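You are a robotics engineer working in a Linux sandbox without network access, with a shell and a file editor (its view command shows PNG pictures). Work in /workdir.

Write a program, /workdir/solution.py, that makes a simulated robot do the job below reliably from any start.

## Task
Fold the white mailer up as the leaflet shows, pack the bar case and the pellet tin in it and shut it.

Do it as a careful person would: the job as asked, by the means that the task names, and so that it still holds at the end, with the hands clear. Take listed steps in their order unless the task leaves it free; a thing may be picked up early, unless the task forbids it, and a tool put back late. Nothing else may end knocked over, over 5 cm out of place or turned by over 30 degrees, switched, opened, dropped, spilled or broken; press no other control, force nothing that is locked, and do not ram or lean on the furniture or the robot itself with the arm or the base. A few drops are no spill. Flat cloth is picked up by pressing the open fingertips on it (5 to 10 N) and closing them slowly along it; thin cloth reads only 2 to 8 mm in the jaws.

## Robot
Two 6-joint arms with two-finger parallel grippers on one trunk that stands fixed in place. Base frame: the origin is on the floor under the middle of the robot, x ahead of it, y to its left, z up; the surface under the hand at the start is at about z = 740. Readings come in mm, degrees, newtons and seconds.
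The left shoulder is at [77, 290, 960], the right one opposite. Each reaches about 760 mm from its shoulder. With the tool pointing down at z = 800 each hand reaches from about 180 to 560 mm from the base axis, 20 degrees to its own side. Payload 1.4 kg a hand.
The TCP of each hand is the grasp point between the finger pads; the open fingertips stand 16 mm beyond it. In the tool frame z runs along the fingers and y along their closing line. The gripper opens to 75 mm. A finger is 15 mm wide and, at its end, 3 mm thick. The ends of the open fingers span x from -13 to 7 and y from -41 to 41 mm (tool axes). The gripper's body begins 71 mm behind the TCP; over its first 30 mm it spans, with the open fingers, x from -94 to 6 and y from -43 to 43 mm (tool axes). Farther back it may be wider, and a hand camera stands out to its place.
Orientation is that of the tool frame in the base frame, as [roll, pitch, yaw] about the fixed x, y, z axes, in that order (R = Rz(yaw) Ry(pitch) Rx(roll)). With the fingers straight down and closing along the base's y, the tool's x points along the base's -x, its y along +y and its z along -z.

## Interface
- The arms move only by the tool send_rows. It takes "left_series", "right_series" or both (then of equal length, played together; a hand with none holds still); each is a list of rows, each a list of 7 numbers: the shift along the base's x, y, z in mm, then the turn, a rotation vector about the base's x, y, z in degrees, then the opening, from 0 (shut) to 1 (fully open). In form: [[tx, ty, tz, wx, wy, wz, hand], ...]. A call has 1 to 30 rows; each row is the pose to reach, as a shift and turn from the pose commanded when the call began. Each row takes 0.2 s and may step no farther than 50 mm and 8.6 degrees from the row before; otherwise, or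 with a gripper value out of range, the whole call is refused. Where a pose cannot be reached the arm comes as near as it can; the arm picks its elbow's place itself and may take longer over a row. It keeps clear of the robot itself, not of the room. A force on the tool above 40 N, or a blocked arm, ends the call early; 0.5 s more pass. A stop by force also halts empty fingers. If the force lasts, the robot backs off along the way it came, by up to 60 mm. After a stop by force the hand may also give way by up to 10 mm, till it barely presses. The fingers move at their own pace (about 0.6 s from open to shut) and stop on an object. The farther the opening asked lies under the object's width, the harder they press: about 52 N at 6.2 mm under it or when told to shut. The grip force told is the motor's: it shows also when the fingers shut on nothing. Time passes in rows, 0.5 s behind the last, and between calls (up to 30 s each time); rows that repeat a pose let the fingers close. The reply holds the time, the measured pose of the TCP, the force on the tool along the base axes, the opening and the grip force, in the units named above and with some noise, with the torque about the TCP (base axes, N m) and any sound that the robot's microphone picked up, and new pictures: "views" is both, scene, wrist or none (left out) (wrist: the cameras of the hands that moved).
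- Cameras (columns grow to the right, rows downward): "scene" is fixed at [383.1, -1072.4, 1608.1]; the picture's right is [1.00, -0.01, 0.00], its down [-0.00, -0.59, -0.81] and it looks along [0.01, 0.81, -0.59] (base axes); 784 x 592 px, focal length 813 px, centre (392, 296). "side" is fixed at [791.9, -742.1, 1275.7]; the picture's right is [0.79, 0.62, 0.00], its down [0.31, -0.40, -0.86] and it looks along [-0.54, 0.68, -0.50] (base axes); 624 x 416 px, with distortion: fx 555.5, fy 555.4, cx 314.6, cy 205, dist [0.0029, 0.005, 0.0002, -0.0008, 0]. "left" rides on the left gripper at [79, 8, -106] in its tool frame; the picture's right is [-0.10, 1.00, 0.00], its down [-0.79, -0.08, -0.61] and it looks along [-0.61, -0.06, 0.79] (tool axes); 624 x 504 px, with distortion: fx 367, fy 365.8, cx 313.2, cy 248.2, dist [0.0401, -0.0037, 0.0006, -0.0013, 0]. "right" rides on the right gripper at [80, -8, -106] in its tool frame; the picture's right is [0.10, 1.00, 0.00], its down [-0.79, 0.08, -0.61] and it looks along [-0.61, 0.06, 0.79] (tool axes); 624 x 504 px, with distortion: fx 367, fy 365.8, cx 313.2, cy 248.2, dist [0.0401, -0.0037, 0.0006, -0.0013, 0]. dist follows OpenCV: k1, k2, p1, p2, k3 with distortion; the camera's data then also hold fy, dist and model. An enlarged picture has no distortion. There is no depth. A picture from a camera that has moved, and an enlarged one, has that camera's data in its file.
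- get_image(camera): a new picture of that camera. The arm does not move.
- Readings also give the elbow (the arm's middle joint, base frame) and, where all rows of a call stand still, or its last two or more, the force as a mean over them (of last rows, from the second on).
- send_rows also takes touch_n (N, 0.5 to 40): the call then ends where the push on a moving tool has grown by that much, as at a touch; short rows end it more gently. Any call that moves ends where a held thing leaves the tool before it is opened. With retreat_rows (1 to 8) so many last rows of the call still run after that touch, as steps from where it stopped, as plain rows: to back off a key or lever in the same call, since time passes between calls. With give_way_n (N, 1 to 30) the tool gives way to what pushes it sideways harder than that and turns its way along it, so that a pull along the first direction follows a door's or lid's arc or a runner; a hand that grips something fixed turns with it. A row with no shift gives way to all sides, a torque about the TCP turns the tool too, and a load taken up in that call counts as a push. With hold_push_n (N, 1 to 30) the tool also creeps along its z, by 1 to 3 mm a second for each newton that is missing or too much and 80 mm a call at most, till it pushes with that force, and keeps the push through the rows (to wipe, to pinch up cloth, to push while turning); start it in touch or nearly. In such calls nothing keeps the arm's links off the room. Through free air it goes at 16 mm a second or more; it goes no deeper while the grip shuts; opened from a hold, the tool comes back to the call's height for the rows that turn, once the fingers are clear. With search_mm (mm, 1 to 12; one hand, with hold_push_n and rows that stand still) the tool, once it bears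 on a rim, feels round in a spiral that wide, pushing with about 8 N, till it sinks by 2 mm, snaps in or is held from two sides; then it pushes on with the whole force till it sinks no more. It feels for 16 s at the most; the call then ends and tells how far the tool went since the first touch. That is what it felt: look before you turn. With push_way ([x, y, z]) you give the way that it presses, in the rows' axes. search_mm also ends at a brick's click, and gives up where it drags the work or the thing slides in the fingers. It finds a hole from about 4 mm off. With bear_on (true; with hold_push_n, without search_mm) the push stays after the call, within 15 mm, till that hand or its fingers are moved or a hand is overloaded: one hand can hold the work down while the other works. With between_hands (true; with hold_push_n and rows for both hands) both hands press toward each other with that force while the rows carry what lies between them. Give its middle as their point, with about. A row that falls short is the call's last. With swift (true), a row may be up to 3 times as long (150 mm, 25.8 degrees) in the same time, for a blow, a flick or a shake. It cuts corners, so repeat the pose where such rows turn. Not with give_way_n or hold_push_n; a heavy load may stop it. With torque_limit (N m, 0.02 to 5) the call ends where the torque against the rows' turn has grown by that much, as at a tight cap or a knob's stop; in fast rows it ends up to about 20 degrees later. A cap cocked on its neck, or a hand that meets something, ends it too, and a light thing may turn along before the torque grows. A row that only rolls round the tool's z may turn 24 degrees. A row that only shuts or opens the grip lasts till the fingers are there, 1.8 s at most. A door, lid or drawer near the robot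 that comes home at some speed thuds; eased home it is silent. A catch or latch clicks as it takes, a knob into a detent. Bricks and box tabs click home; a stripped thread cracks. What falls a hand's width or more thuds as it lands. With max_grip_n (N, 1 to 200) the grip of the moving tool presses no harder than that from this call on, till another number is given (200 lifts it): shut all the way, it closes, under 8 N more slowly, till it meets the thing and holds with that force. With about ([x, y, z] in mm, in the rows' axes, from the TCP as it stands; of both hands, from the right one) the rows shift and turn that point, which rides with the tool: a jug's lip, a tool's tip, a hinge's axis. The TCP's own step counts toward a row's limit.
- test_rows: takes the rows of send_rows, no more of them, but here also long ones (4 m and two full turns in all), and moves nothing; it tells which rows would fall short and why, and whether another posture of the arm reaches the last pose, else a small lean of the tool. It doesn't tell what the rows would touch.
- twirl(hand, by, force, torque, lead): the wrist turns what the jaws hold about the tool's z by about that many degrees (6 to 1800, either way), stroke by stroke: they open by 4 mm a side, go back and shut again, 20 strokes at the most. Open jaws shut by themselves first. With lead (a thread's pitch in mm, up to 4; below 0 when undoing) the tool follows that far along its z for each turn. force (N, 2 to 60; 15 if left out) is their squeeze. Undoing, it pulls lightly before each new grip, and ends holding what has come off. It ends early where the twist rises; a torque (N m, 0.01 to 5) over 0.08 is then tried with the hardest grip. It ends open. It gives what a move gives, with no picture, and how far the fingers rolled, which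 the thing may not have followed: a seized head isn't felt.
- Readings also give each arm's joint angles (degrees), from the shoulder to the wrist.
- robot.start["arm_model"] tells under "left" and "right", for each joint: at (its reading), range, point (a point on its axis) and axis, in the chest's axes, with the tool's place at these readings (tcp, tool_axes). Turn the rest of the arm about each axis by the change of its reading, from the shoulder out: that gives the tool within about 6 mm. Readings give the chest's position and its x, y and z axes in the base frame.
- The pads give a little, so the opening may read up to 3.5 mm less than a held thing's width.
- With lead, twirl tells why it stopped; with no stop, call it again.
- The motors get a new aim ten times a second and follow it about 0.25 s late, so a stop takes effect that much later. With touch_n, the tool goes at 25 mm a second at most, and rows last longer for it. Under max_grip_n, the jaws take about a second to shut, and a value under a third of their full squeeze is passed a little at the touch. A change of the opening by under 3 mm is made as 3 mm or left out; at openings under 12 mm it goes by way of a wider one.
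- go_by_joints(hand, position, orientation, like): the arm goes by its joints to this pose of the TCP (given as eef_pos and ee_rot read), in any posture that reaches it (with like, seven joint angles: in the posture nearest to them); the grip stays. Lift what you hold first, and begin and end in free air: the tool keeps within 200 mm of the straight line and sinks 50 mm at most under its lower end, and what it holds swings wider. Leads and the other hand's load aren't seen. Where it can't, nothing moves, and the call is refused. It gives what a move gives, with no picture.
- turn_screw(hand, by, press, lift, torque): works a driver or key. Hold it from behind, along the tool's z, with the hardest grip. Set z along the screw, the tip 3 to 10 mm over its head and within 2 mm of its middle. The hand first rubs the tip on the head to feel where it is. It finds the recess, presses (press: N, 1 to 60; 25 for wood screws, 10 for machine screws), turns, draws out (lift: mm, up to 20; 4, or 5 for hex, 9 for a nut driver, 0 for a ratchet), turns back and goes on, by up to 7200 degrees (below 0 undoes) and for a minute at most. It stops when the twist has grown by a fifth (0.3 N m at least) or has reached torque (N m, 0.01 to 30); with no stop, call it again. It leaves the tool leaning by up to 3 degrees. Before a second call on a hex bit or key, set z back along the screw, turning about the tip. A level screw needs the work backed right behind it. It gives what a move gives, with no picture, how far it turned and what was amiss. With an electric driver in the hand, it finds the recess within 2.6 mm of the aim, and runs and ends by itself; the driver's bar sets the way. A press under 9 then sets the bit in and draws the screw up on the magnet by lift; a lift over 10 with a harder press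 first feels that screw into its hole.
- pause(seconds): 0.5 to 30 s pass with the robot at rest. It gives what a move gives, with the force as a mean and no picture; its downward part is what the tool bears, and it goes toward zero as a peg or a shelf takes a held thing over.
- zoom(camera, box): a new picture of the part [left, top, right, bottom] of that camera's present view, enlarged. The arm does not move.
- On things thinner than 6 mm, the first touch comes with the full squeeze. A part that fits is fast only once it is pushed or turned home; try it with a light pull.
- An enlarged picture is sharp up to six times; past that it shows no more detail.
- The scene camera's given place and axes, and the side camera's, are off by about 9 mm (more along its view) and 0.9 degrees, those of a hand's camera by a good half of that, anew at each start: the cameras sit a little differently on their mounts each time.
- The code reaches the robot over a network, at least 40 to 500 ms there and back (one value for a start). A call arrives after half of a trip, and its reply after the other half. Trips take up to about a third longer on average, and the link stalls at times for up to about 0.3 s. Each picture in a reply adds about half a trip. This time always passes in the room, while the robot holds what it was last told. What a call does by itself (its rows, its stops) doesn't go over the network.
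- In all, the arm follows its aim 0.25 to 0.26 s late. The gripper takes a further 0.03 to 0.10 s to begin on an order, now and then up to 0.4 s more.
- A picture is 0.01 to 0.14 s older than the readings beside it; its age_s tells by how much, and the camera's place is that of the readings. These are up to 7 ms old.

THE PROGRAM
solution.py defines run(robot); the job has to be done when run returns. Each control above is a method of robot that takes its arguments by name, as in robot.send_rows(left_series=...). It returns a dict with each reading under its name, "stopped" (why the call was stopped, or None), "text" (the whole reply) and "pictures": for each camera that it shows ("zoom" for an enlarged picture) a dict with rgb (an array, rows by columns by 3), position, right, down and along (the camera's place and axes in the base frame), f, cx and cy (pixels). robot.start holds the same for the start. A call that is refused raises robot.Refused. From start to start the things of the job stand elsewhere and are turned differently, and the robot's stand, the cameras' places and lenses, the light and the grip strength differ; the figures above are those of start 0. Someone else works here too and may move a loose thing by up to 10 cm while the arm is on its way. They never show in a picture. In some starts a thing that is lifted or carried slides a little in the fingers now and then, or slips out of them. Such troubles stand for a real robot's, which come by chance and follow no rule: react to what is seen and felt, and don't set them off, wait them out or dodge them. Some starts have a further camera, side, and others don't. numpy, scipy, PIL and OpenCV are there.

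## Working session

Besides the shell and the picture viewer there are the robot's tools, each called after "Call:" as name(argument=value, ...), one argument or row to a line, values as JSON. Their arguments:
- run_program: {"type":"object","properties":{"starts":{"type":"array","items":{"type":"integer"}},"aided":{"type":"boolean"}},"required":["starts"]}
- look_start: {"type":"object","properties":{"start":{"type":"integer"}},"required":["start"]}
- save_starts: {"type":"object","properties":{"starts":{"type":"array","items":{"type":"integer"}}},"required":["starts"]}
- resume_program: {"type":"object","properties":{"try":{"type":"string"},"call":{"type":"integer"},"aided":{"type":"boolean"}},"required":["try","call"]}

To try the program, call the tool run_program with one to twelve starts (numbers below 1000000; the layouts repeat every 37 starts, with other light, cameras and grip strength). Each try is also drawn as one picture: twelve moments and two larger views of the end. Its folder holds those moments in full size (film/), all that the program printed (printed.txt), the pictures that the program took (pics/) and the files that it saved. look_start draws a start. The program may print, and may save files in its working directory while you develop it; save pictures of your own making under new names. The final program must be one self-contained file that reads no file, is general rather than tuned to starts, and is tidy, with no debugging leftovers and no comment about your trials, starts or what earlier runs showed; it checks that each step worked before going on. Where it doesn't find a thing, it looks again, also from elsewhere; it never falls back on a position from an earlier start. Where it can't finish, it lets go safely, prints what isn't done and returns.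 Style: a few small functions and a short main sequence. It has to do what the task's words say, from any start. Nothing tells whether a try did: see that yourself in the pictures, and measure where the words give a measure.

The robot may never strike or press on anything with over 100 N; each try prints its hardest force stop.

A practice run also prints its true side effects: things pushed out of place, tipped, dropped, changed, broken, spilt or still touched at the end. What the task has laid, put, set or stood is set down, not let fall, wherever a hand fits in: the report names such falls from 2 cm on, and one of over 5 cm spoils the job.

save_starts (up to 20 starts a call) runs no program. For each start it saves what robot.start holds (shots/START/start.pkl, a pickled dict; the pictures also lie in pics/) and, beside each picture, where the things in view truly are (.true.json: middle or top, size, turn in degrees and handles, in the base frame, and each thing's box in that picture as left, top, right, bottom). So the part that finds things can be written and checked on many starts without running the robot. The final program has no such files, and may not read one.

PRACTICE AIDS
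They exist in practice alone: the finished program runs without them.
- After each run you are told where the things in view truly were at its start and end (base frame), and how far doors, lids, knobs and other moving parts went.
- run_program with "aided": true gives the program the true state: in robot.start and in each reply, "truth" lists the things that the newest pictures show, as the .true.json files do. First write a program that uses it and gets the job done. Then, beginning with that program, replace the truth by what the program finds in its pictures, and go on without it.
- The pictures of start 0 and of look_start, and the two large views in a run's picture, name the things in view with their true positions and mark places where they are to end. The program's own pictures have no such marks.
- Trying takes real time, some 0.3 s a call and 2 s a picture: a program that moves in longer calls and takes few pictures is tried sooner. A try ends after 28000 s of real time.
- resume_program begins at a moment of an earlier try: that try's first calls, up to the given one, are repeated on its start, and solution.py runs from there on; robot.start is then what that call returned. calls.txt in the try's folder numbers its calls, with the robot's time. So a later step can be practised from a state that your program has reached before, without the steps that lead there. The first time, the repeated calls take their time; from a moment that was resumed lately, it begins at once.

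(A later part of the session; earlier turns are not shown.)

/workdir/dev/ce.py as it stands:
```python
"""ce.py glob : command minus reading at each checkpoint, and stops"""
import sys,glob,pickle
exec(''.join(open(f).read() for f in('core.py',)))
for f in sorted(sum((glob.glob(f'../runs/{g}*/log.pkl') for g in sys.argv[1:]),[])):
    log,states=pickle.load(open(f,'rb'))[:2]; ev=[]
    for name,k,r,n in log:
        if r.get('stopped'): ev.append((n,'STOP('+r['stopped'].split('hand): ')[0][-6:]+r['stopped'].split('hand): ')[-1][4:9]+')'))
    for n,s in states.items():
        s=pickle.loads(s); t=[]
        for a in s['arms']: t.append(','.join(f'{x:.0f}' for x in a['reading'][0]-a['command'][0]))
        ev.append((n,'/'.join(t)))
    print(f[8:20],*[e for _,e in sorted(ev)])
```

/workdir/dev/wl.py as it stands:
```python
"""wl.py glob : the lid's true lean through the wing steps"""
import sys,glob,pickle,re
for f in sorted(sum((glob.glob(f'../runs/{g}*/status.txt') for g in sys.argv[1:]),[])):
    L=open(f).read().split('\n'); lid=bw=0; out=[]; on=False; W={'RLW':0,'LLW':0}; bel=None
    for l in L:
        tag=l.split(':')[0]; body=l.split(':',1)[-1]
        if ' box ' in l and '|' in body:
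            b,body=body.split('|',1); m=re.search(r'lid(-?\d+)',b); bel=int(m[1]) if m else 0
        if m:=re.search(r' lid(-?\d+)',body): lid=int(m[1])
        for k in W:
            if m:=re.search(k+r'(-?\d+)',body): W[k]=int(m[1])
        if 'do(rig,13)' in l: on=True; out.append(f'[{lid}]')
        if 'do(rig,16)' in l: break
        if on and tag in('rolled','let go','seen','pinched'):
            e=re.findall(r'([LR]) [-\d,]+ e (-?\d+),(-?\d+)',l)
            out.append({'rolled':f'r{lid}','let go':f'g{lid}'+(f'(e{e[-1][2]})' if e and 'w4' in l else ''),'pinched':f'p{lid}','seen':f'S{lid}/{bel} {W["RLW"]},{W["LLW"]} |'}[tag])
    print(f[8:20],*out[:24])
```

Call:
run_program(
  starts=[186,187,189,190,192,193,194,196],
  aided=true,
)

```text
start 186: the program ran to its end; ended at 680 s after 285 calls; force stops 0; side effects: none; picture: runs/044_start186/film.png
truly, at the start (base frame, mm): white mailer middle [446.0, -101.0, 741.0], turned -36.0 degrees; bar case middle [391.0, 205.0, 748.0], turned -145.0 degrees; white mailer inside top [449.0, -98.0, 743.0], turned -36.0 degrees; pellet tin middle [405.0, -374.0, 748.0], turned -153.0 degrees; white mailer left inner wall middle [287.0, 13.0, 741.0], turned to 0.0 degrees (shut 90.0, open 0.0); white mailer left wall top middle [314.0, -7.0, 741.0], turned to -0.0 degrees (shut 90.0, open 0.0); white mailer left outer wall middle [342.0, -26.0, 741.0], turned to -0.0 degrees (shut 90.0, open 0.0); white mailer left back ear middle [398.0, 35.0, 741.0], turned to 0.0 degrees (shut 90.0, open 0.0); white mailer left front ear middle [302.0, -100.0, 741.0], turned to -0.0 degrees (shut 90.0, open 0.0); white mailer left lid wing middle [455.0, 99.0, 741.0], turned to 0.0 degrees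 (shut 90.0, open 0.0); white mailer back wall middle [496.0, -33.0, 741.0], turned to -0.0 degrees (shut 90.0, open 0.0); white mailer front wall middle [397.0, -170.0, 741.0], turned to 0.0 degrees (shut 90.0, open 0.0); white mailer lid middle [544.0, 35.0, 741.0], turned to -0.0 degrees (shut 90.0, open 0.0); white mailer tuck flap middle [590.0, 99.0, 741.0], turned to -0.0 degrees (shut 90.0, open 0.0); white mailer right back ear middle [591.0, -103.0, 741.0], turned to 0.0 degrees (shut 90.0, open 0.0); white mailer right outer wall middle [551.0, -176.0, 741.0], turned to -0.0 degrees (shut 90.0, open 0.0)
truly, at the end (base frame, mm): white mailer middle [361.0, 6.0, 741.0], turned -87.0 degrees; bar case middle [391.0, 3.0, 751.0], turned 93.0 degrees; white mailer inside top [365.0, 6.0, 743.0], turned -87.0 degrees; pellet tin middle [344.0, 0.0, 751.0], turned -137.0 degrees; white mailer right wall top middle [366.0, -89.0, 803.0], turned to 80.3 degrees (shut 90.0, open 0.0); white mailer left wall top middle [355.0, 101.0, 803.0], turned to 80.7 degrees (shut 90.0, open 0.0); white mailer right lid wing middle [367.0, -77.0, 778.0], turned to 101.6 degrees (shut 90.0, open 0.0); white mailer right outer wall middle [366.0, -93.0, 772.0], turned to 89.6 degrees (shut 90.0, open 0.0); white mailer right inner wall middle [366.0, -86.0, 774.0], turned to 99.0 degrees (shut 90.0, open 0.0); white mailer left lid wing middle [357.0, 88.0, 778.0], turned to 101.7 degrees (shut 90.0, open 0.0); white mailer right front ear middle [336.0, -91.0, 771.0], turned to 89.5 degrees (shut 90.0, open 0.0); white mailer left outer wall middle [355.0, 104.0, 772.0], turned to 89.6 degrees (shut 90.0, open 0.0); white mailer right back ear middle [396.0, -87.0, 770.0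], turned to 89.5 degrees (shut 90.0, open 0.0); white mailer left inner wall middle [355.0, 97.0, 774.0], turned to 98.5 degrees (shut 90.0, open 0.0); white mailer left back ear middle [385.0, 102.0, 770.0], turned to 89.5 degrees (shut 90.0, open 0.0); white mailer left front ear middle [324.0, 99.0, 771.0], turned to 89.5 degrees (shut 90.0, open 0.0)
truly, parts that move: white mailer left inner wall turns from 90 (shut) to 0 (open) degrees: 0 at the start, 0 to 111.1 on the way, 98.5 at the end; white mailer left wall top turns from 90 (shut) to 0 (open) degrees: -0 at the start, -0 to 98.1 on the way, 80.7 at the end; white mailer left outer wall turns from 90 (shut) to 0 (open) degrees: -0 at the start, -0.1 to 90.4 on the way, 89.6 at the end; white mailer left back ear turns from 90 (shut) to 0 (open) degrees: 0 at the start, -22.4 to 171 on the way, 89.5 at the end; white mailer left front ear turns from 90 (shut) to 0 (open) degrees: -0 at the start, -29.5 to 172 on the way, 89.5 at the end; white mailer left lid wing turns from 90 (shut) to 0 (open) degrees: 0 at the start, 0 to 172 on the way, 101.7 at the end; white mailer back wall turns from 90 (shut) to 0 (open) degrees: -0 at the start, -0.1 to 144.4 on the way, 91 at the end; white mailer front wall turns from 90 (shut) to 0 (open) degrees: 0 at the start, 0 to 147.4 on the way, 89.3 at the end

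start 187: the program ran to its end; ended at 697 s after 285 calls; force stops 0; side effects: none; picture: runs/044_start187/film.png
truly, at the start (base frame, mm): white mailer middle [392.0, -37.0, 741.0], turned -101.0 degrees; bar case middle [518.0, 257.0, 748.0], turned -82.0 degrees; white mailer inside top [396.0, -38.0, 743.0], turned -101.0 degrees; pellet tin middle [383.0, -373.0, 748.0], turned 151.0 degrees; white mailer right front ear middle [288.0, -139.0, 741.0], turned to -0.0 degrees (shut 90.0, open 0.0); white mailer right outer wall middle [368.0, -164.0, 741.0], turned to -0.0 degrees (shut 90.0, open 0.0); white mailer right wall top middle [362.0, -197.0, 741.0], turned to 0.0 degrees (shut 90.0, open 0.0); white mailer right inner wall middle [356.0, -230.0, 741.0], turned to 0.0 degrees (shut 90.0, open 0.0); white mailer front wall middle [309.0, -22.0, 741.0], turned to 0.0 degrees (shut 90.0, open 0.0); white mailer right back ear middle [452.0, -169.0, 741.0], turned to 0.0 degrees (shut 90.0, open 0.0); white mailer back wall middle [475.0, -53.0, 741.0], turned to -0.0 degrees (shut 90.0, open 0.0); white mailer right lid wing middle [537.0, -176.0, 741.0], turned to 0.0 degrees (shut 90.0, open 0.0); white mailer left front ear middle [333.0, 95.0, 741.0], turned to -0.0 degrees (shut 90.0, open 0.0); white mailer left outer wall middle [416.0, 89.0, 741.0], turned to -0.0 degrees (shut 90.0, open 0.0); white mailer lid middle [557.0, -68.0, 741.0], turned to -0.0 degrees (shut 90.0, open 0.0); white mailer left back ear middle [496.0, 64.0, 741.0], turned to 0.0 degrees (shut 90.0, open 0.0)
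truly, at the end (base frame, mm): white mailer middle [352.0, 11.0, 741.0], turned -81.0 degrees; bar case middle [383.0, 11.0, 751.0], turned -81.0 degrees; white mailer inside top [356.0, 11.0, 743.0], turned -81.0 degrees; pellet tin middle [336.0, 5.0, 751.0], turned 173.0 degrees; white mailer right wall top middle [366.0, -83.0, 803.0], turned to 81.8 degrees (shut 90.0, open 0.0); white mailer left wall top middle [338.0, 105.0, 803.0], turned to 81.0 degrees (shut 90.0, open 0.0); white mailer right lid wing middle [365.0, -71.0, 778.0], turned to 101.6 degrees (shut 90.0, open 0.0); white mailer right outer wall middle [367.0, -87.0, 772.0], turned to 89.6 degrees (shut 90.0, open 0.0); white mailer right inner wall middle [366.0, -80.0, 774.0], turned to 97.5 degrees (shut 90.0, open 0.0); white mailer left lid wing middle [341.0, 93.0, 778.0], turned to 101.6 degrees (shut 90.0, open 0.0); white mailer right front ear middle [336.0, -88.0, 771.0], turned to 89.5 degrees (shut 90.0, open 0.0); white mailer left outer wall middle [337.0, 108.0, 772.0], turned to 89.6 degrees (shut 90.0, open 0.0); white mailer left back ear middle [367.0, 109.0, 770.0], turned to 89.5 degrees (shut 90.0, open 0.0); white mailer left inner wall middle [338.0, 101.0, 774.0], turned to 98.3 degrees (shut 90.0, open 0.0); white mailer right back ear middle [396.0, -79.0, 770.0], turned to 89.5 degrees (shut 90.0, open 0.0); white mailer left front ear middle [308.0, 100.0, 771.0], turned to 89.5 degrees (shut 90.0, open 0.0)
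truly, parts that move: white mailer right front ear turns from 90 (shut) to 0 (open) degrees: -0 at the start, -26.8 to 172 on the way, 89.5 at the end; white mailer right outer wall turns from 90 (shut) to 0 (open) degrees: -0 at the start, -0.3 to 90.4 on the way, 89.6 at the end; white mailer right wall top turns from 90 (shut) to 0 (open) degrees: 0 at the start, -0.1 to 98.9 on the way, 81.8 at the end; white mailer right inner wall turns from 90 (shut) to 0 (open) degrees: 0 at the start, 0 to 107.5 on the way, 97.5 at the end; white mailer front wall turns from 90 (shut) to 0 (open) degrees: 0 at the start, 0 to 146 on the way, 89.3 at the end; white mailer right back ear turns from 90 (shut) to 0 (open) degrees: 0 at the start, -32.8 to 172 on the way, 89.5 at the end; white mailer back wall turns from 90 (shut) to 0 (open) degrees: -0 at the start, -0.2 to 148.1 on the way, 91.1 at the end; white mailer right lid wing turns from 90 (shut) to 0 (open) degrees: 0 at the start, -0.8 to 172 on the way, 101.6 at the end

start 189: the program ran to its end; ended at 791 s after 317 calls; force stops 1, the hardest at 40 N; side effects: none; picture: runs/044_start189/film.png
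truly, at the start (base frame, mm): white mailer middle [445.0, -133.0, 741.0], turned -118.0 degrees; bar case middle [571.0, 193.0, 748.0], turned -64.0 degrees; white mailer inside top [449.0, -134.0, 743.0], turned -118.0 degrees; pellet tin middle [498.0, -456.0, 748.0], turned 138.0 degrees; white mailer right inner wall middle [352.0, -305.0, 741.0], turned to 0.0 degrees (shut 90.0, open 0.0); white mailer right wall top middle [368.0, -276.0, 741.0], turned to 0.0 degrees (shut 90.0, open 0.0); white mailer right outer wall middle [384.0, -246.0, 741.0], turned to -0.0 degrees (shut 90.0, open 0.0); white mailer right back ear middle [462.0, -276.0, 741.0], turned to 0.0 degrees (shut 90.0, open 0.0); white mailer right front ear middle [316.0, -198.0, 741.0], turned to -0.0 degrees (shut 90.0, open 0.0); white mailer right lid wing middle [541.0, -308.0, 741.0], turned to 0.0 degrees (shut 90.0, open 0.0); white mailer back wall middle [520.0, -173.0, 741.0], turned to -0.0 degrees (shut 90.0, open 0.0); white mailer front wall middle [371.0, -93.0, 741.0], turned to 0.0 degrees (shut 90.0, open 0.0); white mailer lid middle [592.0, -212.0, 741.0], turned to -0.0 degrees (shut 90.0, open 0.0); white mailer tuck flap middle [662.0, -249.0, 741.0], turned to -0.0 degrees (shut 90.0, open 0.0); white mailer left back ear middle [574.0, -67.0, 741.0], turned to 0.0 degrees (shut 90.0, open 0.0); white mailer left outer wall middle [506.0, -19.0, 741.0], turned to -0.0 degrees (shut 90.0, open 0.0)
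truly, at the end (base frame, mm): white mailer middle [321.0, 1.0, 741.0], turned -85.0 degrees; bar case middle [352.0, -3.0, 751.0], turned -85.0 degrees; white mailer inside top [325.0, 1.0, 743.0], turned -85.0 degrees; pellet tin middle [304.0, -2.0, 751.0], turned 161.0 degrees; white mailer right wall top middle [329.0, -94.0, 803.0], turned to 80.5 degrees (shut 90.0, open 0.0); white mailer left wall top middle [313.0, 95.0, 803.0], turned to 80.0 degrees (shut 90.0, open 0.0); white mailer right lid wing middle [329.0, -81.0, 778.0], turned to 101.7 degrees (shut 90.0, open 0.0); white mailer right outer wall middle [330.0, -98.0, 772.0], turned to 89.6 degrees (shut 90.0, open 0.0); white mailer right inner wall middle [329.0, -90.0, 774.0], turned to 98.7 degrees (shut 90.0, open 0.0); white mailer left lid wing middle [315.0, 83.0, 778.0], turned to 101.8 degrees (shut 90.0, open 0.0); white mailer left outer wall middle [313.0, 99.0, 772.0], turned to 89.6 degrees (shut 90.0, open 0.0); white mailer right front ear middle [299.0, -97.0, 771.0], turned to 89.5 degrees (shut 90.0, open 0.0); white mailer left inner wall middle [313.0, 92.0, 774.0], turned to 99.2 degrees (shut 90.0, open 0.0); white mailer right back ear middle [359.0, -92.0, 770.0], turned to 89.5 degrees (shut 90.0, open 0.0); white mailer left back ear middle [343.0, 98.0, 770.0], turned to 89.5 degrees (shut 90.0, open 0.0); white mailer left front ear middle [283.0, 93.0, 771.0], turned to 89.5 degrees (shut 90.0, open 0.0)
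truly, parts that move: white mailer right inner wall turns from 90 (shut) to 0 (open) degrees: 0 at the start, 0 to 109.3 on the way, 98.7 at the end; white mailer right wall top turns from 90 (shut) to 0 (open) degrees: 0 at the start, -0.1 to 98.9 on the way, 80.5 at the end; white mailer right outer wall turns from 90 (shut) to 0 (open) degrees: -0 at the start, -0.1 to 90.4 on the way, 89.6 at the end; white mailer right back ear turns from 90 (shut) to 0 (open) degrees: 0 at the start, -45.7 to 164.6 on the way, 89.5 at the end; white mailer right front ear turns from 90 (shut) to 0 (open) degrees: -0 at the start, -30 to 171.9 on the way, 89.5 at the end; white mailer right lid wing turns from 90 (shut) to 0 (open) degrees: 0 at the start, -1.1 to 172 on the way, 101.7 at the end; white mailer back wall turns from 90 (shut) to 0 (open) degrees: -0 at the start, -0.2 to 151.2 on the way, 91.1 at the end; white mailer front wall turns from 90 (shut) to 0 (open) degrees: 0 at the start, 0 to 147.5 on the way, 89.3 at the end
Trying to fold the back wall, a move was stopped in row 8 (left hand): the force on the tool passed its limit at 40 N (the readings are from after the stop).

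start 190: the program ran to its end; ended at 716 s after 292 calls; force stops 0; side effects: none; picture: runs/044_start190/film.png
truly, at the start (base frame, mm): white mailer middle [391.0, -150.0, 741.0], turned -172.0 degrees; bar case middle [364.0, 141.0, 748.0], turned -75.0 degrees; white mailer inside top [392.0, -154.0, 743.0], turned -172.0 degrees; pellet tin middle [284.0, -482.0, 748.0], turned -37.0 degrees; white mailer right lid wing middle [307.0, -331.0, 741.0], turned to 0.0 degrees (shut 90.0, open 0.0); white mailer right back ear middle [286.0, -249.0, 741.0], turned to 0.0 degrees (shut 90.0, open 0.0); white mailer lid middle [415.0, -316.0, 741.0], turned to -0.0 degrees (shut 90.0, open 0.0); white mailer back wall middle [403.0, -234.0, 741.0], turned to -0.0 degrees (shut 90.0, open 0.0); white mailer right front ear middle [262.0, -84.0, 741.0], turned to -0.0 degrees (shut 90.0, open 0.0); white mailer right outer wall middle [264.0, -168.0, 741.0], turned to -0.0 degrees (shut 90.0, open 0.0); white mailer tuck flap middle [426.0, -394.0, 741.0], turned to -0.0 degrees (shut 90.0, open 0.0); white mailer right wall top middle [230.0, -173.0, 741.0], turned to 0.0 degrees (shut 90.0, open 0.0); white mailer front wall middle [379.0, -67.0, 741.0], turned to 0.0 degrees (shut 90.0, open 0.0); white mailer right inner wall middle [197.0, -178.0, 741.0], turned to 0.0 degrees (shut 90.0, open 0.0); white mailer left lid wing middle [523.0, -301.0, 741.0], turned to 0.0 degrees (shut 90.0, open 0.0); white mailer left back ear middle [521.0, -215.0, 741.0], turned to 0.0 degrees (shut 90.0, open 0.0)
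truly, at the end (base frame, mm): white mailer middle [345.0, 0.0, 741.0], turned -88.0 degrees; bar case middle [375.0, -4.0, 751.0], turned -88.0 degrees; white mailer inside top [349.0, 0.0, 743.0], turned -88.0 degrees; pellet tin middle [327.0, 0.0, 751.0], turned -5.0 degrees; white mailer right wall top middle [349.0, -95.0, 803.0], turned to 82.6 degrees (shut 90.0, open 0.0); white mailer left wall top middle [340.0, 95.0, 803.0], turned to 80.5 degrees (shut 90.0, open 0.0); white mailer right lid wing middle [349.0, -82.0, 778.0], turned to 101.8 degrees (shut 90.0, open 0.0); white mailer right outer wall middle [349.0, -99.0, 772.0], turned to 89.6 degrees (shut 90.0, open 0.0); white mailer right inner wall middle [349.0, -91.0, 773.0], turned to 96.7 degrees (shut 90.0, open 0.0); white mailer right back ear middle [378.0, -94.0, 770.0], turned to 89.5 degrees (shut 90.0, open 0.0); white mailer right front ear middle [318.0, -96.0, 771.0], turned to 89.5 degrees (shut 90.0, open 0.0); white mailer left lid wing middle [342.0, 82.0, 778.0], turned to 101.8 degrees (shut 90.0, open 0.0); white mailer left outer wall middle [340.0, 98.0, 772.0], turned to 89.6 degrees (shut 90.0, open 0.0); white mailer left inner wall middle [341.0, 91.0, 774.0], turned to 98.8 degrees (shut 90.0, open 0.0); white mailer left back ear middle [370.0, 96.0, 770.0], turned to 89.5 degrees (shut 90.0, open 0.0); white mailer lid middle [345.0, 0.0, 800.0], turned to 91.5 degrees (shut 90.0, open 0.0)
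truly, parts that move: white mailer right lid wing turns from 90 (shut) to 0 (open) degrees: 0 at the start, -0.5 to 172 on the way, 101.8 at the end; white mailer right back ear turns from 90 (shut) to 0 (open) degrees: 0 at the start, -29.3 to 168.2 on the way, 89.5 at the end; white mailer lid turns from 90 (shut) to 0 (open) degrees: -0 at the start, -51.5 to 91.5 on the way, 91.5 at the end; white mailer back wall turns from 90 (shut) to 0 (open) degrees: -0 at the start, -0.2 to 147.3 on the way, 91 at the end; white mailer right front ear turns from 90 (shut) to 0 (open) degrees: -0 at the start, -26.7 to 170.6 on the way, 89.5 at the end; white mailer right outer wall turns from 90 (shut) to 0 (open) degrees: -0 at the start, -0.1 to 90.4 on the way, 89.6 at the end; white mailer tuck flap turns from 90 (shut) to 0 (open) degrees: -0 at the start, -1.8 to 115.5 on the way, 88.1 at the end; white mailer right wall top turns from 90 (shut) to 0 (open) degrees: 0 at the start, -0.1 to 98.1 on the way, 82.6 at the end

start 192: the program ran to its end; ended at 664 s after 286 calls; force stops 0; side effects: none; picture: runs/044_start192/film.png
truly, at the start (base frame, mm): white mailer middle [409.0, 101.0, 741.0], turned -136.0 degrees; bar case middle [244.0, 333.0, 748.0], turned -136.0 degrees; white mailer inside top [412.0, 98.0, 743.0], turned -136.0 degrees; pellet tin middle [288.0, -140.0, 748.0], turned 99.0 degrees; white mailer right inner wall middle [268.0, -35.0, 741.0], turned to 0.0 degrees (shut 90.0, open 0.0); white mailer right wall top middle [292.0, -12.0, 741.0], turned to 0.0 degrees (shut 90.0, open 0.0); white mailer right outer wall middle [316.0, 11.0, 741.0], turned to -0.0 degrees (shut 90.0, open 0.0); white mailer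 right back ear middle [381.0, -41.0, 741.0], turned to 0.0 degrees (shut 90.0, open 0.0); white mailer left front ear middle [436.0, 243.0, 741.0], turned to -0.0 degrees (shut 90.0, open 0.0); white mailer front wall middle [350.0, 162.0, 741.0], turned to 0.0 degrees (shut 90.0, open 0.0); white mailer right front ear middle [266.0, 78.0, 741.0], turned to -0.0 degrees (shut 90.0, open 0.0); white mailer right lid wing middle [447.0, -96.0, 741.0], turned to 0.0 degrees (shut 90.0, open 0.0); white mailer left outer wall middle [502.0, 191.0, 741.0], turned to -0.0 degrees (shut 90.0, open 0.0); white mailer left wall top middle [526.0, 214.0, 741.0], turned to 0.0 degrees (shut 90.0, open 0.0); white mailer back wall middle [468.0, 40.0, 741.0], turned to -0.0 degrees (shut 90.0, open 0.0); white mailer left inner wall middle [550.0, 237.0, 741.0], turned to 0.0 degrees (shut 90.0, open 0.0)
truly, at the end (base frame, mm): white mailer middle [358.0, -4.0, 741.0], turned -87.0 degrees; bar case middle [388.0, -1.0, 751.0], turned 92.0 degrees; white mailer inside top [362.0, -3.0, 743.0], turned -87.0 degrees; pellet tin middle [340.0, -3.0, 751.0], turned 65.0 degrees; white mailer right wall top middle [363.0, -99.0, 803.0], turned to 79.9 degrees (shut 90.0, open 0.0); white mailer left wall top middle [353.0, 92.0, 803.0], turned to 80.6 degrees (shut 90.0, open 0.0); white mailer right lid wing middle [363.0, -86.0, 778.0], turned to 101.7 degrees (shut 90.0, open 0.0); white mailer left lid wing middle [355.0, 79.0, 778.0], turned to 101.5 degrees (shut 90.0, open 0.0); white mailer right outer wall middle [363.0, -102.0, 772.0], turned to 89.6 degrees (shut 90.0, open 0.0); white mailer right inner wall middle [362.0, -95.0, 774.0], turned to 99.3 degrees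 (shut 90.0, open 0.0); white mailer left outer wall middle [353.0, 95.0, 772.0], turned to 89.6 degrees (shut 90.0, open 0.0); white mailer left inner wall middle [353.0, 88.0, 774.0], turned to 98.6 degrees (shut 90.0, open 0.0); white mailer left back ear middle [383.0, 93.0, 770.0], turned to 89.5 degrees (shut 90.0, open 0.0); white mailer right back ear middle [392.0, -97.0, 770.0], turned to 89.5 degrees (shut 90.0, open 0.0); white mailer lid middle [358.0, -3.0, 800.0], turned to 91.4 degrees (shut 90.0, open 0.0); white mailer back wall middle [411.0, -1.0, 772.0], turned to 91.1 degrees (shut 90.0, open 0.0)
truly, parts that move: white mailer right inner wall turns from 90 (shut) to 0 (open) degrees: 0 at the start, 0 to 111.5 on the way, 99.3 at the end; white mailer right wall top turns from 90 (shut) to 0 (open) degrees: 0 at the start, 0 to 89.9 on the way, 79.9 at the end; white mailer right outer wall turns from 90 (shut) to 0 (open) degrees: -0 at the start, -0.1 to 90.4 on the way, 89.6 at the end; white mailer right back ear turns from 90 (shut) to 0 (open) degrees: 0 at the start, -25.5 to 163.9 on the way, 89.5 at the end; white mailer left front ear turns from 90 (shut) to 0 (open) degrees: -0 at the start, -31.7 to 172 on the way, 89.5 at the end; white mailer front wall turns from 90 (shut) to 0 (open) degrees: 0 at the start, 0 to 147.8 on the way, 89.3 at the end; white mailer right front ear turns from 90 (shut) to 0 (open) degrees: -0 at the start, -31.7 to 170.4 on the way, 89.5 at the end; white mailer right lid wing turns from 90 (shut) to 0 (open) degrees: 0 at the start, -0.1 to 172 on the way, 101.7 at the end

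start 193: the program ran to its end; ended at 687 s after 296 calls; force stops 0; side effects: none; picture: runs/044_start193/film.png
truly, at the start (base frame, mm): white mailer middle [457.0, -141.0, 741.0], turned -122.0 degrees; bar case middle [524.0, 249.0, 748.0], turned 125.0 degrees; white mailer inside top [461.0, -143.0, 743.0], turned -122.0 degrees; pellet tin middle [541.0, -434.0, 748.0], turned 19.0 degrees; white mailer right inner wall middle [354.0, -307.0, 741.0], turned to 0.0 degrees (shut 90.0, open 0.0); white mailer right wall top middle [372.0, -279.0, 741.0], turned to 0.0 degrees (shut 90.0, open 0.0); white mailer right outer wall middle [389.0, -250.0, 741.0], turned to -0.0 degrees (shut 90.0, open 0.0); white mailer right front ear middle [324.0, -198.0, 741.0], turned to -0.0 degrees (shut 90.0, open 0.0); white mailer right back ear middle [466.0, -285.0, 741.0], turned to 0.0 degrees (shut 90.0, open 0.0)
truly, at the end (base frame, mm): white mailer middle [377.0, 5.0, 741.0], turned -85.0 degrees; bar case middle [408.0, 5.0, 751.0], turned 95.0 degrees; white mailer inside top [381.0, 5.0, 743.0], turned -85.0 degrees; pellet tin middle [360.0, 1.0, 751.0], turned 41.0 degrees; white mailer right wall top middle [386.0, -90.0, 803.0], turned to 82.3 degrees (shut 90.0, open 0.0); white mailer left wall top middle [368.0, 100.0, 803.0], turned to 81.3 degrees (shut 90.0, open 0.0); white mailer right lid wing middle [386.0, -77.0, 778.0], turned to 101.6 degrees (shut 90.0, open 0.0); white mailer right outer wall middle [386.0, -93.0, 772.0], turned to 89.6 degrees (shut 90.0, open 0.0); white mailer right inner wall middle [385.0, -86.0, 773.0], turned to 96.9 degrees (shut 90.0, open 0.0); white mailer left lid wing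 middle [370.0, 87.0, 778.0], turned to 101.7 degrees (shut 90.0, open 0.0); white mailer left outer wall middle [368.0, 103.0, 772.0], turned to 89.6 degrees (shut 90.0, open 0.0); white mailer left inner wall middle [368.0, 96.0, 774.0], turned to 97.9 degrees (shut 90.0, open 0.0); white mailer left back ear middle [398.0, 102.0, 770.0], turned to 89.5 degrees (shut 90.0, open 0.0); white mailer right front ear middle [355.0, -93.0, 771.0], turned to 89.5 degrees (shut 90.0, open 0.0); white mailer right back ear middle [415.0, -87.0, 770.0], turned to 89.5 degrees (shut 90.0, open 0.0); white mailer left front ear middle [338.0, 97.0, 771.0], turned to 89.5 degrees (shut 90.0, open 0.0)
truly, parts that move: white mailer right inner wall turns from 90 (shut) to 0 (open) degrees: 0 at the start, 0 to 108.9 on the way, 96.9 at the end; white mailer right wall top turns from 90 (shut) to 0 (open) degrees: 0 at the start, -0.1 to 98.8 on the way, 82.3 at the end; white mailer right outer wall turns from 90 (shut) to 0 (open) degrees: -0 at the start, -1.2 to 90.4 on the way, 89.6 at the end; white mailer right front ear turns from 90 (shut) to 0 (open) degrees: -0 at the start, -39.1 to 172 on the way, 89.5 at the end; white mailer right back ear turns from 90 (shut) to 0 (open) degrees: 0 at the start, -35.2 to 166.7 on the way, 89.5 at the end; white mailer left front ear turns from 90 (shut) to 0 (open) degrees: -0 at the start, -39.1 to 172 on the way, 89.5 at the end; white mailer front wall turns from 90 (shut) to 0 (open) degrees: 0 at the start, 0 to 149.6 on the way, 89.3 at the end; white mailer left outer wall turns from 90 (shut) to 0 (open) degrees: -0 at the start, -0.1 to 90.4 on the way, 89.6 at the end

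start 194: the program ran to its end; ended at 721 s after 287 calls; force stops 0; side effects: none; picture: runs/044_start194/film.png
truly, at the start (base frame, mm): white mailer middle [399.0, 31.0, 741.0], turned -97.0 degrees; bar case middle [554.0, 251.0, 748.0], turned -100.0 degrees; white mailer inside top [403.0, 31.0, 743.0], turned -97.0 degrees; pellet tin middle [410.0, -388.0, 748.0], turned -139.0 degrees; white mailer right inner wall middle [374.0, -163.0, 741.0], turned to 0.0 degrees (shut 90.0, open 0.0); white mailer right wall top middle [378.0, -130.0, 741.0], turned to 0.0 degrees (shut 90.0, open 0.0); white mailer right outer wall middle [383.0, -97.0, 741.0], turned to -0.0 degrees (shut 90.0, open 0.0); white mailer right front ear middle [301.0, -76.0, 741.0], turned to -0.0 degrees (shut 90.0, open 0.0); white mailer right back ear middle [466.0, -97.0, 741.0], turned to 0.0 degrees (shut 90.0, open 0.0); white mailer right lid wing middle [551.0, -99.0, 741.0], turned to 0.0 degrees (shut 90.0, open 0.0); white mailer front wall middle [316.0, 42.0, 741.0], turned to 0.0 degrees (shut 90.0, open 0.0); white mailer back wall middle [483.0, 20.0, 741.0], turned to -0.0 degrees (shut 90.0, open 0.0); white mailer lid middle [565.0, 10.0, 741.0], turned to -0.0 degrees (shut 90.0, open 0.0); white mailer left inner wall middle [425.0, 226.0, 741.0], turned to 0.0 degrees (shut 90.0, open 0.0); white mailer left wall top middle [420.0, 193.0, 741.0], turned to 0.0 degrees (shut 90.0, open 0.0); white mailer left front ear middle [332.0, 160.0, 741.0], turned to -0.0 degrees (shut 90.0, open 0.0)
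truly, at the end (base frame, mm): white mailer middle [339.0, 4.0, 741.0], turned -83.0 degrees; bar case middle [370.0, 9.0, 751.0], turned 97.0 degrees; white mailer inside top [343.0, 4.0, 743.0], turned -83.0 degrees; pellet tin middle [323.0, -3.0, 751.0], turned -117.0 degrees; white mailer right wall top middle [352.0, -91.0, 803.0], turned to 82.0 degrees (shut 90.0, open 0.0); white mailer left wall top middle [327.0, 98.0, 803.0], turned to 81.1 degrees (shut 90.0, open 0.0); white mailer right lid wing middle [351.0, -78.0, 778.0], turned to 101.7 degrees (shut 90.0, open 0.0); white mailer left lid wing middle [330.0, 86.0, 778.0], turned to 101.7 degrees (shut 90.0, open 0.0); white mailer right outer wall middle [352.0, -94.0, 772.0], turned to 89.6 degrees (shut 90.0, open 0.0); white mailer right inner wall middle [351.0, -87.0, 773.0], turned to 97.2 degrees (shut 90.0, open 0.0); white mailer left outer wall middle [327.0, 101.0, 772.0], turned to 89.6 degrees (shut 90.0, open 0.0); white mailer left inner wall middle [328.0, 94.0, 774.0], turned to 98.1 degrees (shut 90.0, open 0.0); white mailer left back ear middle [357.0, 102.0, 770.0], turned to 89.5 degrees (shut 90.0, open 0.0); white mailer right front ear middle [321.0, -95.0, 771.0], turned to 89.5 degrees (shut 90.0, open 0.0); white mailer right back ear middle [381.0, -87.0, 770.0], turned to 89.5 degrees (shut 90.0, open 0.0); white mailer left front ear middle [297.0, 94.0, 771.0], turned to 89.5 degrees (shut 90.0, open 0.0)
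truly, parts that move: white mailer right inner wall turns from 90 (shut) to 0 (open) degrees: 0 at the start, 0 to 110 on the way, 97.2 at the end; white mailer right wall top turns from 90 (shut) to 0 (open) degrees: 0 at the start, 0 to 98 on the way, 82 at the end; white mailer right outer wall turns from 90 (shut) to 0 (open) degrees: -0 at the start, -0.2 to 90.4 on the way, 89.6 at the end; white mailer right front ear turns from 90 (shut) to 0 (open) degrees: -0 at the start, -32.8 to 171.9 on the way, 89.5 at the end; white mailer right back ear turns from 90 (shut) to 0 (open) degrees: 0 at the start, -27.9 to 172 on the way, 89.5 at the end; white mailer right lid wing turns from 90 (shut) to 0 (open) degrees: 0 at the start, -0.2 to 172 on the way, 101.7 at the end; white mailer front wall turns from 90 (shut) to 0 (open) degrees: 0 at the start, 0 to 148.1 on the way, 89.3 at the end; white mailer back wall turns from 90 (shut) to 0 (open) degrees: -0 at the start, -0.2 to 147 on the way, 91.1 at the end

start 196: the program ran to its end; ended at 669 s after 285 calls; force stops 0; side effects: none; picture: runs/044_start196/film.png
truly, at the start (base frame, mm): white mailer middle [395.0, 51.0, 741.0], turned -20.0 degrees; bar case middle [361.0, 461.0, 748.0], turned 179.0 degrees; white mailer inside top [397.0, 55.0, 743.0], turned -20.0 degrees; pellet tin middle [345.0, -192.0, 748.0], turned -72.0 degrees; white mailer left lid wing middle [350.0, 246.0, 741.0], turned to 0.0 degrees (shut 90.0, open 0.0); white mailer left front ear middle [255.0, 14.0, 741.0], turned to -0.0 degrees (shut 90.0, open 0.0); white mailer left back ear middle [313.0, 170.0, 741.0], turned to 0.0 degrees (shut 90.0, open 0.0); white mailer front wall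 middle [366.0, -28.0, 741.0], turned to 0.0 degrees (shut 90.0, open 0.0); white mailer left outer wall middle [274.0, 95.0, 741.0], turned to -0.0 degrees (shut 90.0, open 0.0); white mailer lid middle [453.0, 208.0, 741.0], turned to -0.0 degrees (shut 90.0, open 0.0); white mailer left wall top middle [242.0, 107.0, 741.0], turned to 0.0 degrees (shut 90.0, open 0.0); white mailer left inner wall middle [211.0, 118.0, 741.0], turned to 0.0 degrees (shut 90.0, open 0.0); white mailer back wall middle [425.0, 130.0, 741.0], turned to -0.0 degrees (shut 90.0, open 0.0); white mailer tuck flap middle [480.0, 283.0, 741.0], turned to -0.0 degrees (shut 90.0, open 0.0); white mailer right front ear middle [478.0, -68.0, 741.0], turned to -0.0 degrees (shut 90.0, open 0.0); white mailer right outer wall middle [517.0, 7.0, 741.0], turned to -0.0 degrees (shut 90.0, open 0.0)
truly, at the end (base frame, mm): white mailer middle [351.0, 5.0, 741.0], turned -83.0 degrees; bar case middle [381.0, 10.0, 751.0], turned 97.0 degrees; white mailer inside top [355.0, 5.0, 743.0], turned -83.0 degrees; pellet tin middle [334.0, 0.0, 751.0], turned -88.0 degrees; white mailer right wall top middle [364.0, -90.0, 803.0], turned to 81.7 degrees (shut 90.0, open 0.0); white mailer left wall top middle [339.0, 99.0, 803.0], turned to 80.6 degrees (shut 90.0, open 0.0); white mailer right lid wing middle [363.0, -77.0, 778.0], turned to 101.5 degrees (shut 90.0, open 0.0); white mailer left lid wing middle [342.0, 87.0, 778.0], turned to 101.7 degrees (shut 90.0, open 0.0); white mailer right outer wall middle [364.0, -93.0, 772.0], turned to 89.6 degrees (shut 90.0, open 0.0); white mailer right inner wall middle [363.0, -86.0, 774.0], turned to 97.5 degrees (shut 90.0, open 0.0); white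 mailer left outer wall middle [339.0, 102.0, 772.0], turned to 89.6 degrees (shut 90.0, open 0.0); white mailer left inner wall middle [340.0, 95.0, 774.0], turned to 98.6 degrees (shut 90.0, open 0.0); white mailer left back ear middle [369.0, 103.0, 770.0], turned to 89.5 degrees (shut 90.0, open 0.0); white mailer right front ear middle [333.0, -93.0, 771.0], turned to 89.5 degrees (shut 90.0, open 0.0); white mailer right back ear middle [393.0, -86.0, 770.0], turned to 89.5 degrees (shut 90.0, open 0.0); white mailer left front ear middle [309.0, 95.0, 771.0], turned to 89.5 degrees (shut 90.0, open 0.0)
truly, parts that move: white mailer left lid wing turns from 90 (shut) to 0 (open) degrees: 0 at the start, 0 to 172 on the way, 101.7 at the end; white mailer left front ear turns from 90 (shut) to 0 (open) degrees: -0 at the start, -30.2 to 172 on the way, 89.5 at the end; white mailer left back ear turns from 90 (shut) to 0 (open) degrees: 0 at the start, -30.5 to 172 on the way, 89.5 at the end; white mailer front wall turns from 90 (shut) to 0 (open) degrees: 0 at the start, 0 to 147.5 on the way, 89.3 at the end; white mailer left outer wall turns from 90 (shut) to 0 (open) degrees: -0 at the start, -0.1 to 90.4 on the way, 89.6 at the end; white mailer lid turns from 90 (shut) to 0 (open) degrees: -0 at the start, -53.3 to 91.5 on the way, 91.5 at the end; white mailer left wall top turns from 90 (shut) to 0 (open) degrees: 0 at the start, 0 to 99.2 on the way, 80.6 at the end; white mailer left inner wall turns from 90 (shut) to 0 (open) degrees: 0 at the start, 0 to 104.7 on the way, 98.6 at the end
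```

```bash
cd /workdir/runs; for d in 044_*; do echo -n "$d: "; awk '/^==/{printf "%d ", $2-p; p=$2}' $d/status.txt; echo; done; cd ../dev; python3 wl.py 044; python3 ce.py 044 | tail -20
```

```text
044_start186: 16 14 14 11 24 21 9 12 12 28 22 17 8 18 10 16 16 17 
044_start187: 16 14 14 11 24 22 9 12 12 28 21 17 8 18 10 16 16 17 
044_start189: 16 14 16 11 24 32 9 12 12 34 27 25 8 18 10 16 16 17 
044_start190: 16 14 22 11 24 21 9 12 12 28 21 17 8 18 10 16 16 17 
044_start192: 16 14 14 11 24 22 9 12 12 28 22 17 8 18 10 16 16 17 
044_start193: 16 14 14 22 24 22 9 12 12 28 21 17 8 18 10 16 16 17 
044_start194: 16 15 14 11 24 22 9 12 12 28 21 18 8 18 10 16 16 17 
044_start196: 16 14 14 11 24 22 9 12 12 28 21 17 8 18 10 16 16 17 
044_start186 [-16] r-42 g-26(e-2) S-19/-21 -1,4 | r-14 g-14(e1) p-12 g-16 S-16/-17 102,4 | r-12 g-12(e-1) p-12 g-15 S-15/-13 102,102 |
044_start187 [-19] r-40 g-26(e-1) S-21/-23 -1,0 | r-12 g-12(e-1) p-12 g-16 S-16/-16 102,0 | r-10 g-10(e-1) p-12 g-16 S-16/-11 102,102 |
044_start189 [-21] r-42 g-26(e-2) S-24/-27 0,0 | r-12 g-15(e-1) p-12 g-20 S-20/-21 102,0 | r-11 g-15(e0) p-12 g-20 S-20/-18 102,102 |
044_start190 [-17] r-40 g-24(e-3) S-21/-23 0,0 | r-13 g-13(e-1) p-13 g-20 S-20/-21 102,0 | r-11 g-11(e1) p-11 g-17 S-17/-15 102,102 |
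044_start192 [-15] r-40 g-24(e-4) S-20/-22 0,-1 | r-14 g-14(e-2) p-12 g-18 S-18/-20 102,-1 | r-12 g-12(e-1) p-12 g-16 S-16/-14 102,102 |
044_start193 [-16] r-41 g-26(e-4) S-21/-22 -1,0 | r-12 g-12(e-3) p-12 g-16 S-16/-16 102,0 | r-12 g-12(e0) p-12 g-16 S-16/-12 102,102 |
044_start194 [-18] r-40 g-25(e-3) S-22/-24 0,0 | r-12 g-12(e0) p-12 g-17 S-17/-18 102,0 | r-12 g-12(e-3) p-12 g-16 S-16/-13 102,102 |
044_start196 [-19] r-42 g-26(e-3) S-24/-26 0,0 | r-12 g-14(e-2) p-12 g-18 S-18/-19 102,0 | r-13 g-13(e-1) p-13 g-18 S-18/-15 102,102 |
044_start186 2,1,-3/2,-1,-4 -1,2,0/2,-1,-3 -0,2,0/1,-4,-2 2,1,-3/2,-2,-4 0,1,-3/1,0,-4 -1,2,-4/-0,2,-4 -0,-3,-5/-1,1,-1 -6,1,1/-1,-2,-6 -0,0,-2/2,3,1 -3,-0,-1/1,-1,-0 STOP((left held ) -1,-0,0/-1,2,1 -3,-1,-3/-2,1,-2 -1,-5,0/3,-0,-4 0,1,0/3,2,-4 -3,-2,2/3,2,-2 1,-1,-1/1,1,-5 -2,1,-0/0,-1,-5 -1,2,-1/1,2,-5
044_start187 -0,2,-2/0,0,-4 -1,2,-4/0,1,-1 -0,2,-3/1,-2,-3 2,0,0/1,-2,1 -0,0,-5/1,3,-4 -0,1,-2/1,1,-2 -0,1,0/-2,3,-2 -2,-1,2/-0,-1,-4 -1,-0,-3/-2,1,-1 -3,-2,1/1,0,-2 -0,0,-1/1,2,-3 -3,-2,-4/1,-1,-2 -1,-3,-2/1,-2,-1 -1,0,-4/-0,-1,-5 -0,-1,-2/-2,-1,-1 -2,2,-2/0,-0,-3 -0,0,-3/-2,0,-1 1,2,-1/1,3,-4
044_start189 0,0,-6/-0,-1,-4 -0,-0,0/0,-0,-3 -0,-0,1/0,-2,-3 1,-1,-1/-0,-1,0 1,0,-4/1,0,-4 STOP((left force) 2,-0,-3/-1,-1,-5 -1,0,-2/-3,1,-4 -2,-1,-1/-2,-2,-3 0,0,-4/-4,-0,-1 -1,-1,-2/1,-0,-0 0,-0,-1/0,0,-0 1,-2,-3/-0,0,0 -0,-3,-2/0,-1,0 0,-0,-2/-1,-0,-3 -1,-1,0/1,-1,0 -0,-1,0/1,-0,-2 0,-1,-2/-1,-0,1 3,-1,-1/-0,1,0
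044_start190 1,1,-1/0,-0,-3 -1,-1,0/1,0,-2 -1,-1,1/-1,-2,-4 -0,1,-3/1,0,-3 1,-0,-2/0,1,-3 0,-1,-4/-0,1,-4 -1,-0,-0/-1,1,-2 -1,-2,-1/-0,1,-3 -0,1,-3/-1,1,-0 -3,-1,-1/-1,-1,-0 -1,-0,1/-2,-0,1 -1,-3,-1/1,-0,-2 -2,-2,-3/-1,-0,-4 1,-2,-1/-1,2,-2 -1,-1,-1/-1,-0,-0 -2,-4,2/1,1,-4 -0,-1,-1/-3,0,1 1,-1,2/-1,3,-4
044_start192 -2,-1,-3/2,0,-4 -0,1,-1/2,-0,-3 -0,1,0/1,0,-1 0,1,-2/-1,-2,1 -0,-0,-3/-1,-1,-4 -1,0,-3/-1,-1,-2 -1,1,-1/-0,1,-5 -1,2,1/-1,1,-3 -2,-1,-3/-5,1,-1 -1,-1,0/-1,1,1 STOP((left held ) -1,0,0/-1,2,-0 -2,-1,-3/-1,2,-6 -1,0,-5/-1,2,-2 -0,0,-2/-3,3,-1 -3,-1,-2/-0,5,0 -3,1,-0/0,3,-4 -0,-2,-1/-2,3,-2 -2,0,-1/-1,4,-4
044_start193 1,0,-3/2,-1,-4 1,1,-1/2,-0,-3 1,1,-1/0,-1,-4 1,2,-2/-1,-1,-1 -0,1,-2/1,-1,-2 -0,1,-3/-0,2,-0 -1,2,1/-1,-0,-2 -2,-2,2/-0,0,-1 -0,0,-3/-2,2,2 -1,1,-1/-2,-1,2 -0,1,0/-3,2,2 1,-1,-6/0,1,1 -1,-2,-4/-1,1,-0 1,1,0/-2,-1,-4 -2,-3,-1/-0,-1,1 -1,1,0/1,0,-1 1,0,-3/-2,-1,-1 2,1,-2/-1,3,-4
044_start194 0,0,-1/-0,1,-3 0,3,-4/0,1,-1 1,3,-3/0,-0,-3 3,-1,-1/-0,-1,1 1,-1,-3/1,0,-3 0,-0,-5/-0,-1,-3 1,0,-1/-2,2,-4 -1,-3,-0/0,1,-4 -0,0,-3/-1,2,-1 -2,-2,-1/-0,0,-1 -1,-0,1/-1,5,0 -2,-2,-2/0,-0,-2 1,-1,-4/-1,0,-3 -2,0,-0/-1,0,1 -3,-3,-2/1,-0,1 -4,-2,0/0,0,-3 -0,0,-1/1,-1,1 0,1,-2/0,1,-0
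044_start196 -1,-0,-3/1,-0,-5 -0,-0,-4/1,-0,-3 -0,-0,-4/0,-1,-3 3,0,-1/1,-2,-3 -0,1,-4/0,-1,-3 0,1,-4/1,0,-4 -1,-1,-4/-0,0,-2 -2,0,-0/1,-1,-4 0,1,-4/-1,2,-1 -1,-0,1/-0,-0,1 -1,1,-0/-2,1,-0 -1,-1,-5/0,-1,-3 -1,-1,-4/1,-1,-3 0,0,-0/0,0,-4 -1,-0,-0/0,-1,0 -2,-0,-2/0,-0,-3 -0,0,-4/-3,2,-2 1,0,-2/-1,-0,-4
```

```bash
cd /workdir/runs; awk '/do\(rig,3\)/{on=1} on{print} /do\(rig,5\)/{exit}' 044_start189/status.txt | cut -c1-260; echo ......; awk '/do\(rig,8\)/{on=1} on{print} /do\(rig,11\)/{exit}' 044_start189/status.txt | cut -c1-260
```

```text
== 57 do(rig,3)
pushed: | L 4,17,-2 e 4,-3,-5 F 0,0,-22 | R 1,271,2 e 1,-4,1 F 0,-10,-3
carried: lid47 TF8 | R 1,215,124 e 1,2,-3 F -0,-8,-6
gap: lid16 TF1 | L 1,21,64 e 1,1,1 F -0,1,1 | R -1,230,163 e -1,4,-1 F 0,-1,1
tipped: at400,32,180 tilt14 lid14 | L -36,-140,5 e -1,-1,1 F -1,0,-0 | R 0,165,5 e 0,0,2 F 1,0,-9
dropped: at401,31,179 tilt5 | L -33,-96,4 e 2,0,-1 F 1,0,0 | R 0,23,61 e 0,1,-2 F 1,1,0
held: tilt0 ROW1 FW12 LOW1 | L -33,-98,-1 e 2,-2,-6 F -2,-0,3 | R 3,24,5 e 3,2,2 F -0,-2,-26
swept 144 5.1: ROW0 RFE-2 FW136 LOW0 LFE-2 | L -34,-12,33 e 1,0,6 F -1,3,-6
held: RFE-30 FW148 LFE-30 | L -34,-8,27 e 1,3,0 F -2,7,-13
front free: RFE-15 FW88 LFE-15 | L -36,-141,135 e 0,-0,2 F -2,0,-1 | R 1,82,91 e 0,-0,-2 F 1,1,0
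astray ['FW', 'RFE'] 340 339: | L -2,-108,255 e 0,-0,0 F 0,-1,0
seen: box 410,35,180 FW88 lid14 RFE-16 LFE-13 | | L 1,-112,255 e 0,-0,0 F 0,-0,0
== 81 do(rig,4)
trouble: at401,32,179 FW78 | L 2,-17,4 e 2,2,1 F -1,0,0
astray ['FW', 'RFE'] 334 344: at401,34,179 FW76 | L 0,-106,253 e -0,-3,-2 F 1,-1,0
seen: box 411,39,180 FW66 lid12 RFE-44 LFE-13 | | L 1,-102,253 e -0,-3,-2 F 1,-1,0
lid up: BW10 lid57 | L 2,-22,0 e 2,-3,-3 F 0,1,-15 | R 1,156,108 e 1,4,3 F 1,-4,-1
under: at401,35,179 BW4 lid51 | R 2,119,13 e 2,7,4 F -1,-3,-1
swept 143 13.7: RBE-17 BW143 lid-42 TF-1 LBE-17 | L 2,-23,-1 e 2,-4,-4 F 1,1,-22 | R 3,3,40 e 3,-5,14 F -2,-6,-14
held: at401,36,179 RBE-46 BW151 lid-54 LBE-46 | R 3,2,39 e 3,-7,11 F -2,-6,-17
back free: RBE-24 BW87 lid-22 LBE-24 | L -0,-19,114 e -0,-0,1 F -1,0,0
astray ['FW', 'LFE', 'RLW', 'ROW', 'lid'] 339 345: | L -1,-106,256 e -2,0,1 F 1,0,-1
seen: box 411,42,180 FW65 BW88 lid-24 RFE-42 RBE-25 LFE-13 LBE-25 | | L -1,-103,256 e -2,0,1 F 1,0,-1
== 113 do(rig,5)
......
== 146 do(rig,8)
under: box 347,6,270 FW74 BW68 lid-23 RFE91 RBE86 LFE89 LBE85 | at330,2,-90 RIW2 RWT2 ROW3 BW69 FW86 LOW0 | L -40,-63,29 e -8,-7,-4 F 3,1,-16 w2 | R 216,-16,2 e 6,-1,-4 F -2,-1,1
righted: at330,3,-90 tilt4 RIW1 RWT1 ROW11 RLW6 BW92 FW91 lid-13 LOW1 | R 101,63,110 e 1,-3,1 F -1,-2,0
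under: tilt0 RIW2 RWT2 ROW12 RLW2 BW89 FW86 lid-16 | R 205,-17,10 e 2,-2,-1 F -0,-1,-0
up: RIW6 RWT7 ROW81 RBE88 BW87 | R 105,-17,108 e -0,-2,1 F -1,-1,-1
over: RIW47 RWT99 ROW90 RBE90 | R 63,-9,36 e -3,-4,1 F -1,1,-2 w30
pinched: at331,2,-90 RIW109 RWT71 | R 92,-7,23 e -1,-2,-1 F 1,-0,-4 w8
dragged: RIW102 RWT78 | L -40,-62,28 e -8,-6,-4 F 1,1,-15 w2 | R 94,-8,21 e 1,-3,-2 F 2,-1,-13 w9
pinched: RIW101 RWT79 | R 91,9,34 e -3,14,10 F -0,-0,-0 w9
  ~ heard: click, click
dragged: RIW100 RWT80 | R 92,6,30 e -1,11,7 F 0,-1,-12 w9
opened: RIW99 RLW1 BW88 FW87 | R 83,16,31 e -10,21,16 F 0,-0,-0 w45
astray ['FW', 'RFE'] 360 359: FW88
seen: box 344,6,271 FW88 BW89 lid-19 RFE91 RBE84 ROW87 RWT80 RIW86 LFE90 LBE86 |
== 180 do(rig,9)
under: box 344,1,271 FW88 BW89 lid-19 RFE91 RBE84 ROW87 RWT80 RIW86 LFE90 LBE86 | at326,-1,-90 lid-18 LOW6 LWT4 LIW4 | L -211,-16,2 e -2,-1,-3 F 2,-0,1 | R 40,-62,29 e 6,-6,-3 F -2,2,-14 w2
up: tilt2 FW89 LBE89 LOW83 LWT7 LIW6 | L -103,-15,108 e 2,-0,1 F 1,0,-0
over: tilt0 FW87 LOW90 LWT99 LIW41 | L -63,-5,37 e 4,-0,2 F 1,1,-2 w32
pinched: at326,1,-90 LWT76 LIW105 | L -94,-5,22 e -1,0,-1 F -0,0,-4 w8
dragged: LWT79 LIW102 | L -94,-7,21 e -1,-2,-2 F -2,-0,-11 w9
  ~ heard: click, click
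pinched: at327,0,-91 FW88 LWT80 LIW100 | L -91,14,35 e 2,19,12 F 1,1,-0 w9
dragged: at327,0,-90 FW87 | L -93,11,31 e 1,16,7 F 0,-2,-11 w9
opened: BW89 FW88 LIW99 | L -83,19,33 e 10,24,18 F 1,1,-1 w46
astray ['FW', 'LFE'] 308 310: at326,0,-90 FW89 lid-21
seen: box 338,3,270 FW90 BW89 lid-22 RFE91 RBE84 ROW86 RWT79 RIW86 LFE90 LBE84 LOW83 LWT73 LIW85 |
== 207 do(rig,10)
bar case [379. 480. -25.] [380. 482. -24.]:
bar case [397. 403. -21.] [400.  404.  -20.1]:
fetched: @b4,7,86,0 | L 3,6,85 e -1,-1,-0 F -0,-0,1 w42
laid: at326,0,-91 @b3,6,10,1 | L 2,5,6 e -2,-2,-1 F 0,0,-1 w54
astray ['FW', 'LFE', 'RFE'] 315 327: @b3,7,10,1
seen: box 338,4,270 FW90 BW90 lid-23 RFE84 RBE84 ROW86 RWT77 RIW86 LFE85 LBE84 LOW84 LWT70 LIW84 |
packed [2. 6. 0.]:
== 232 do(rig,11)
```

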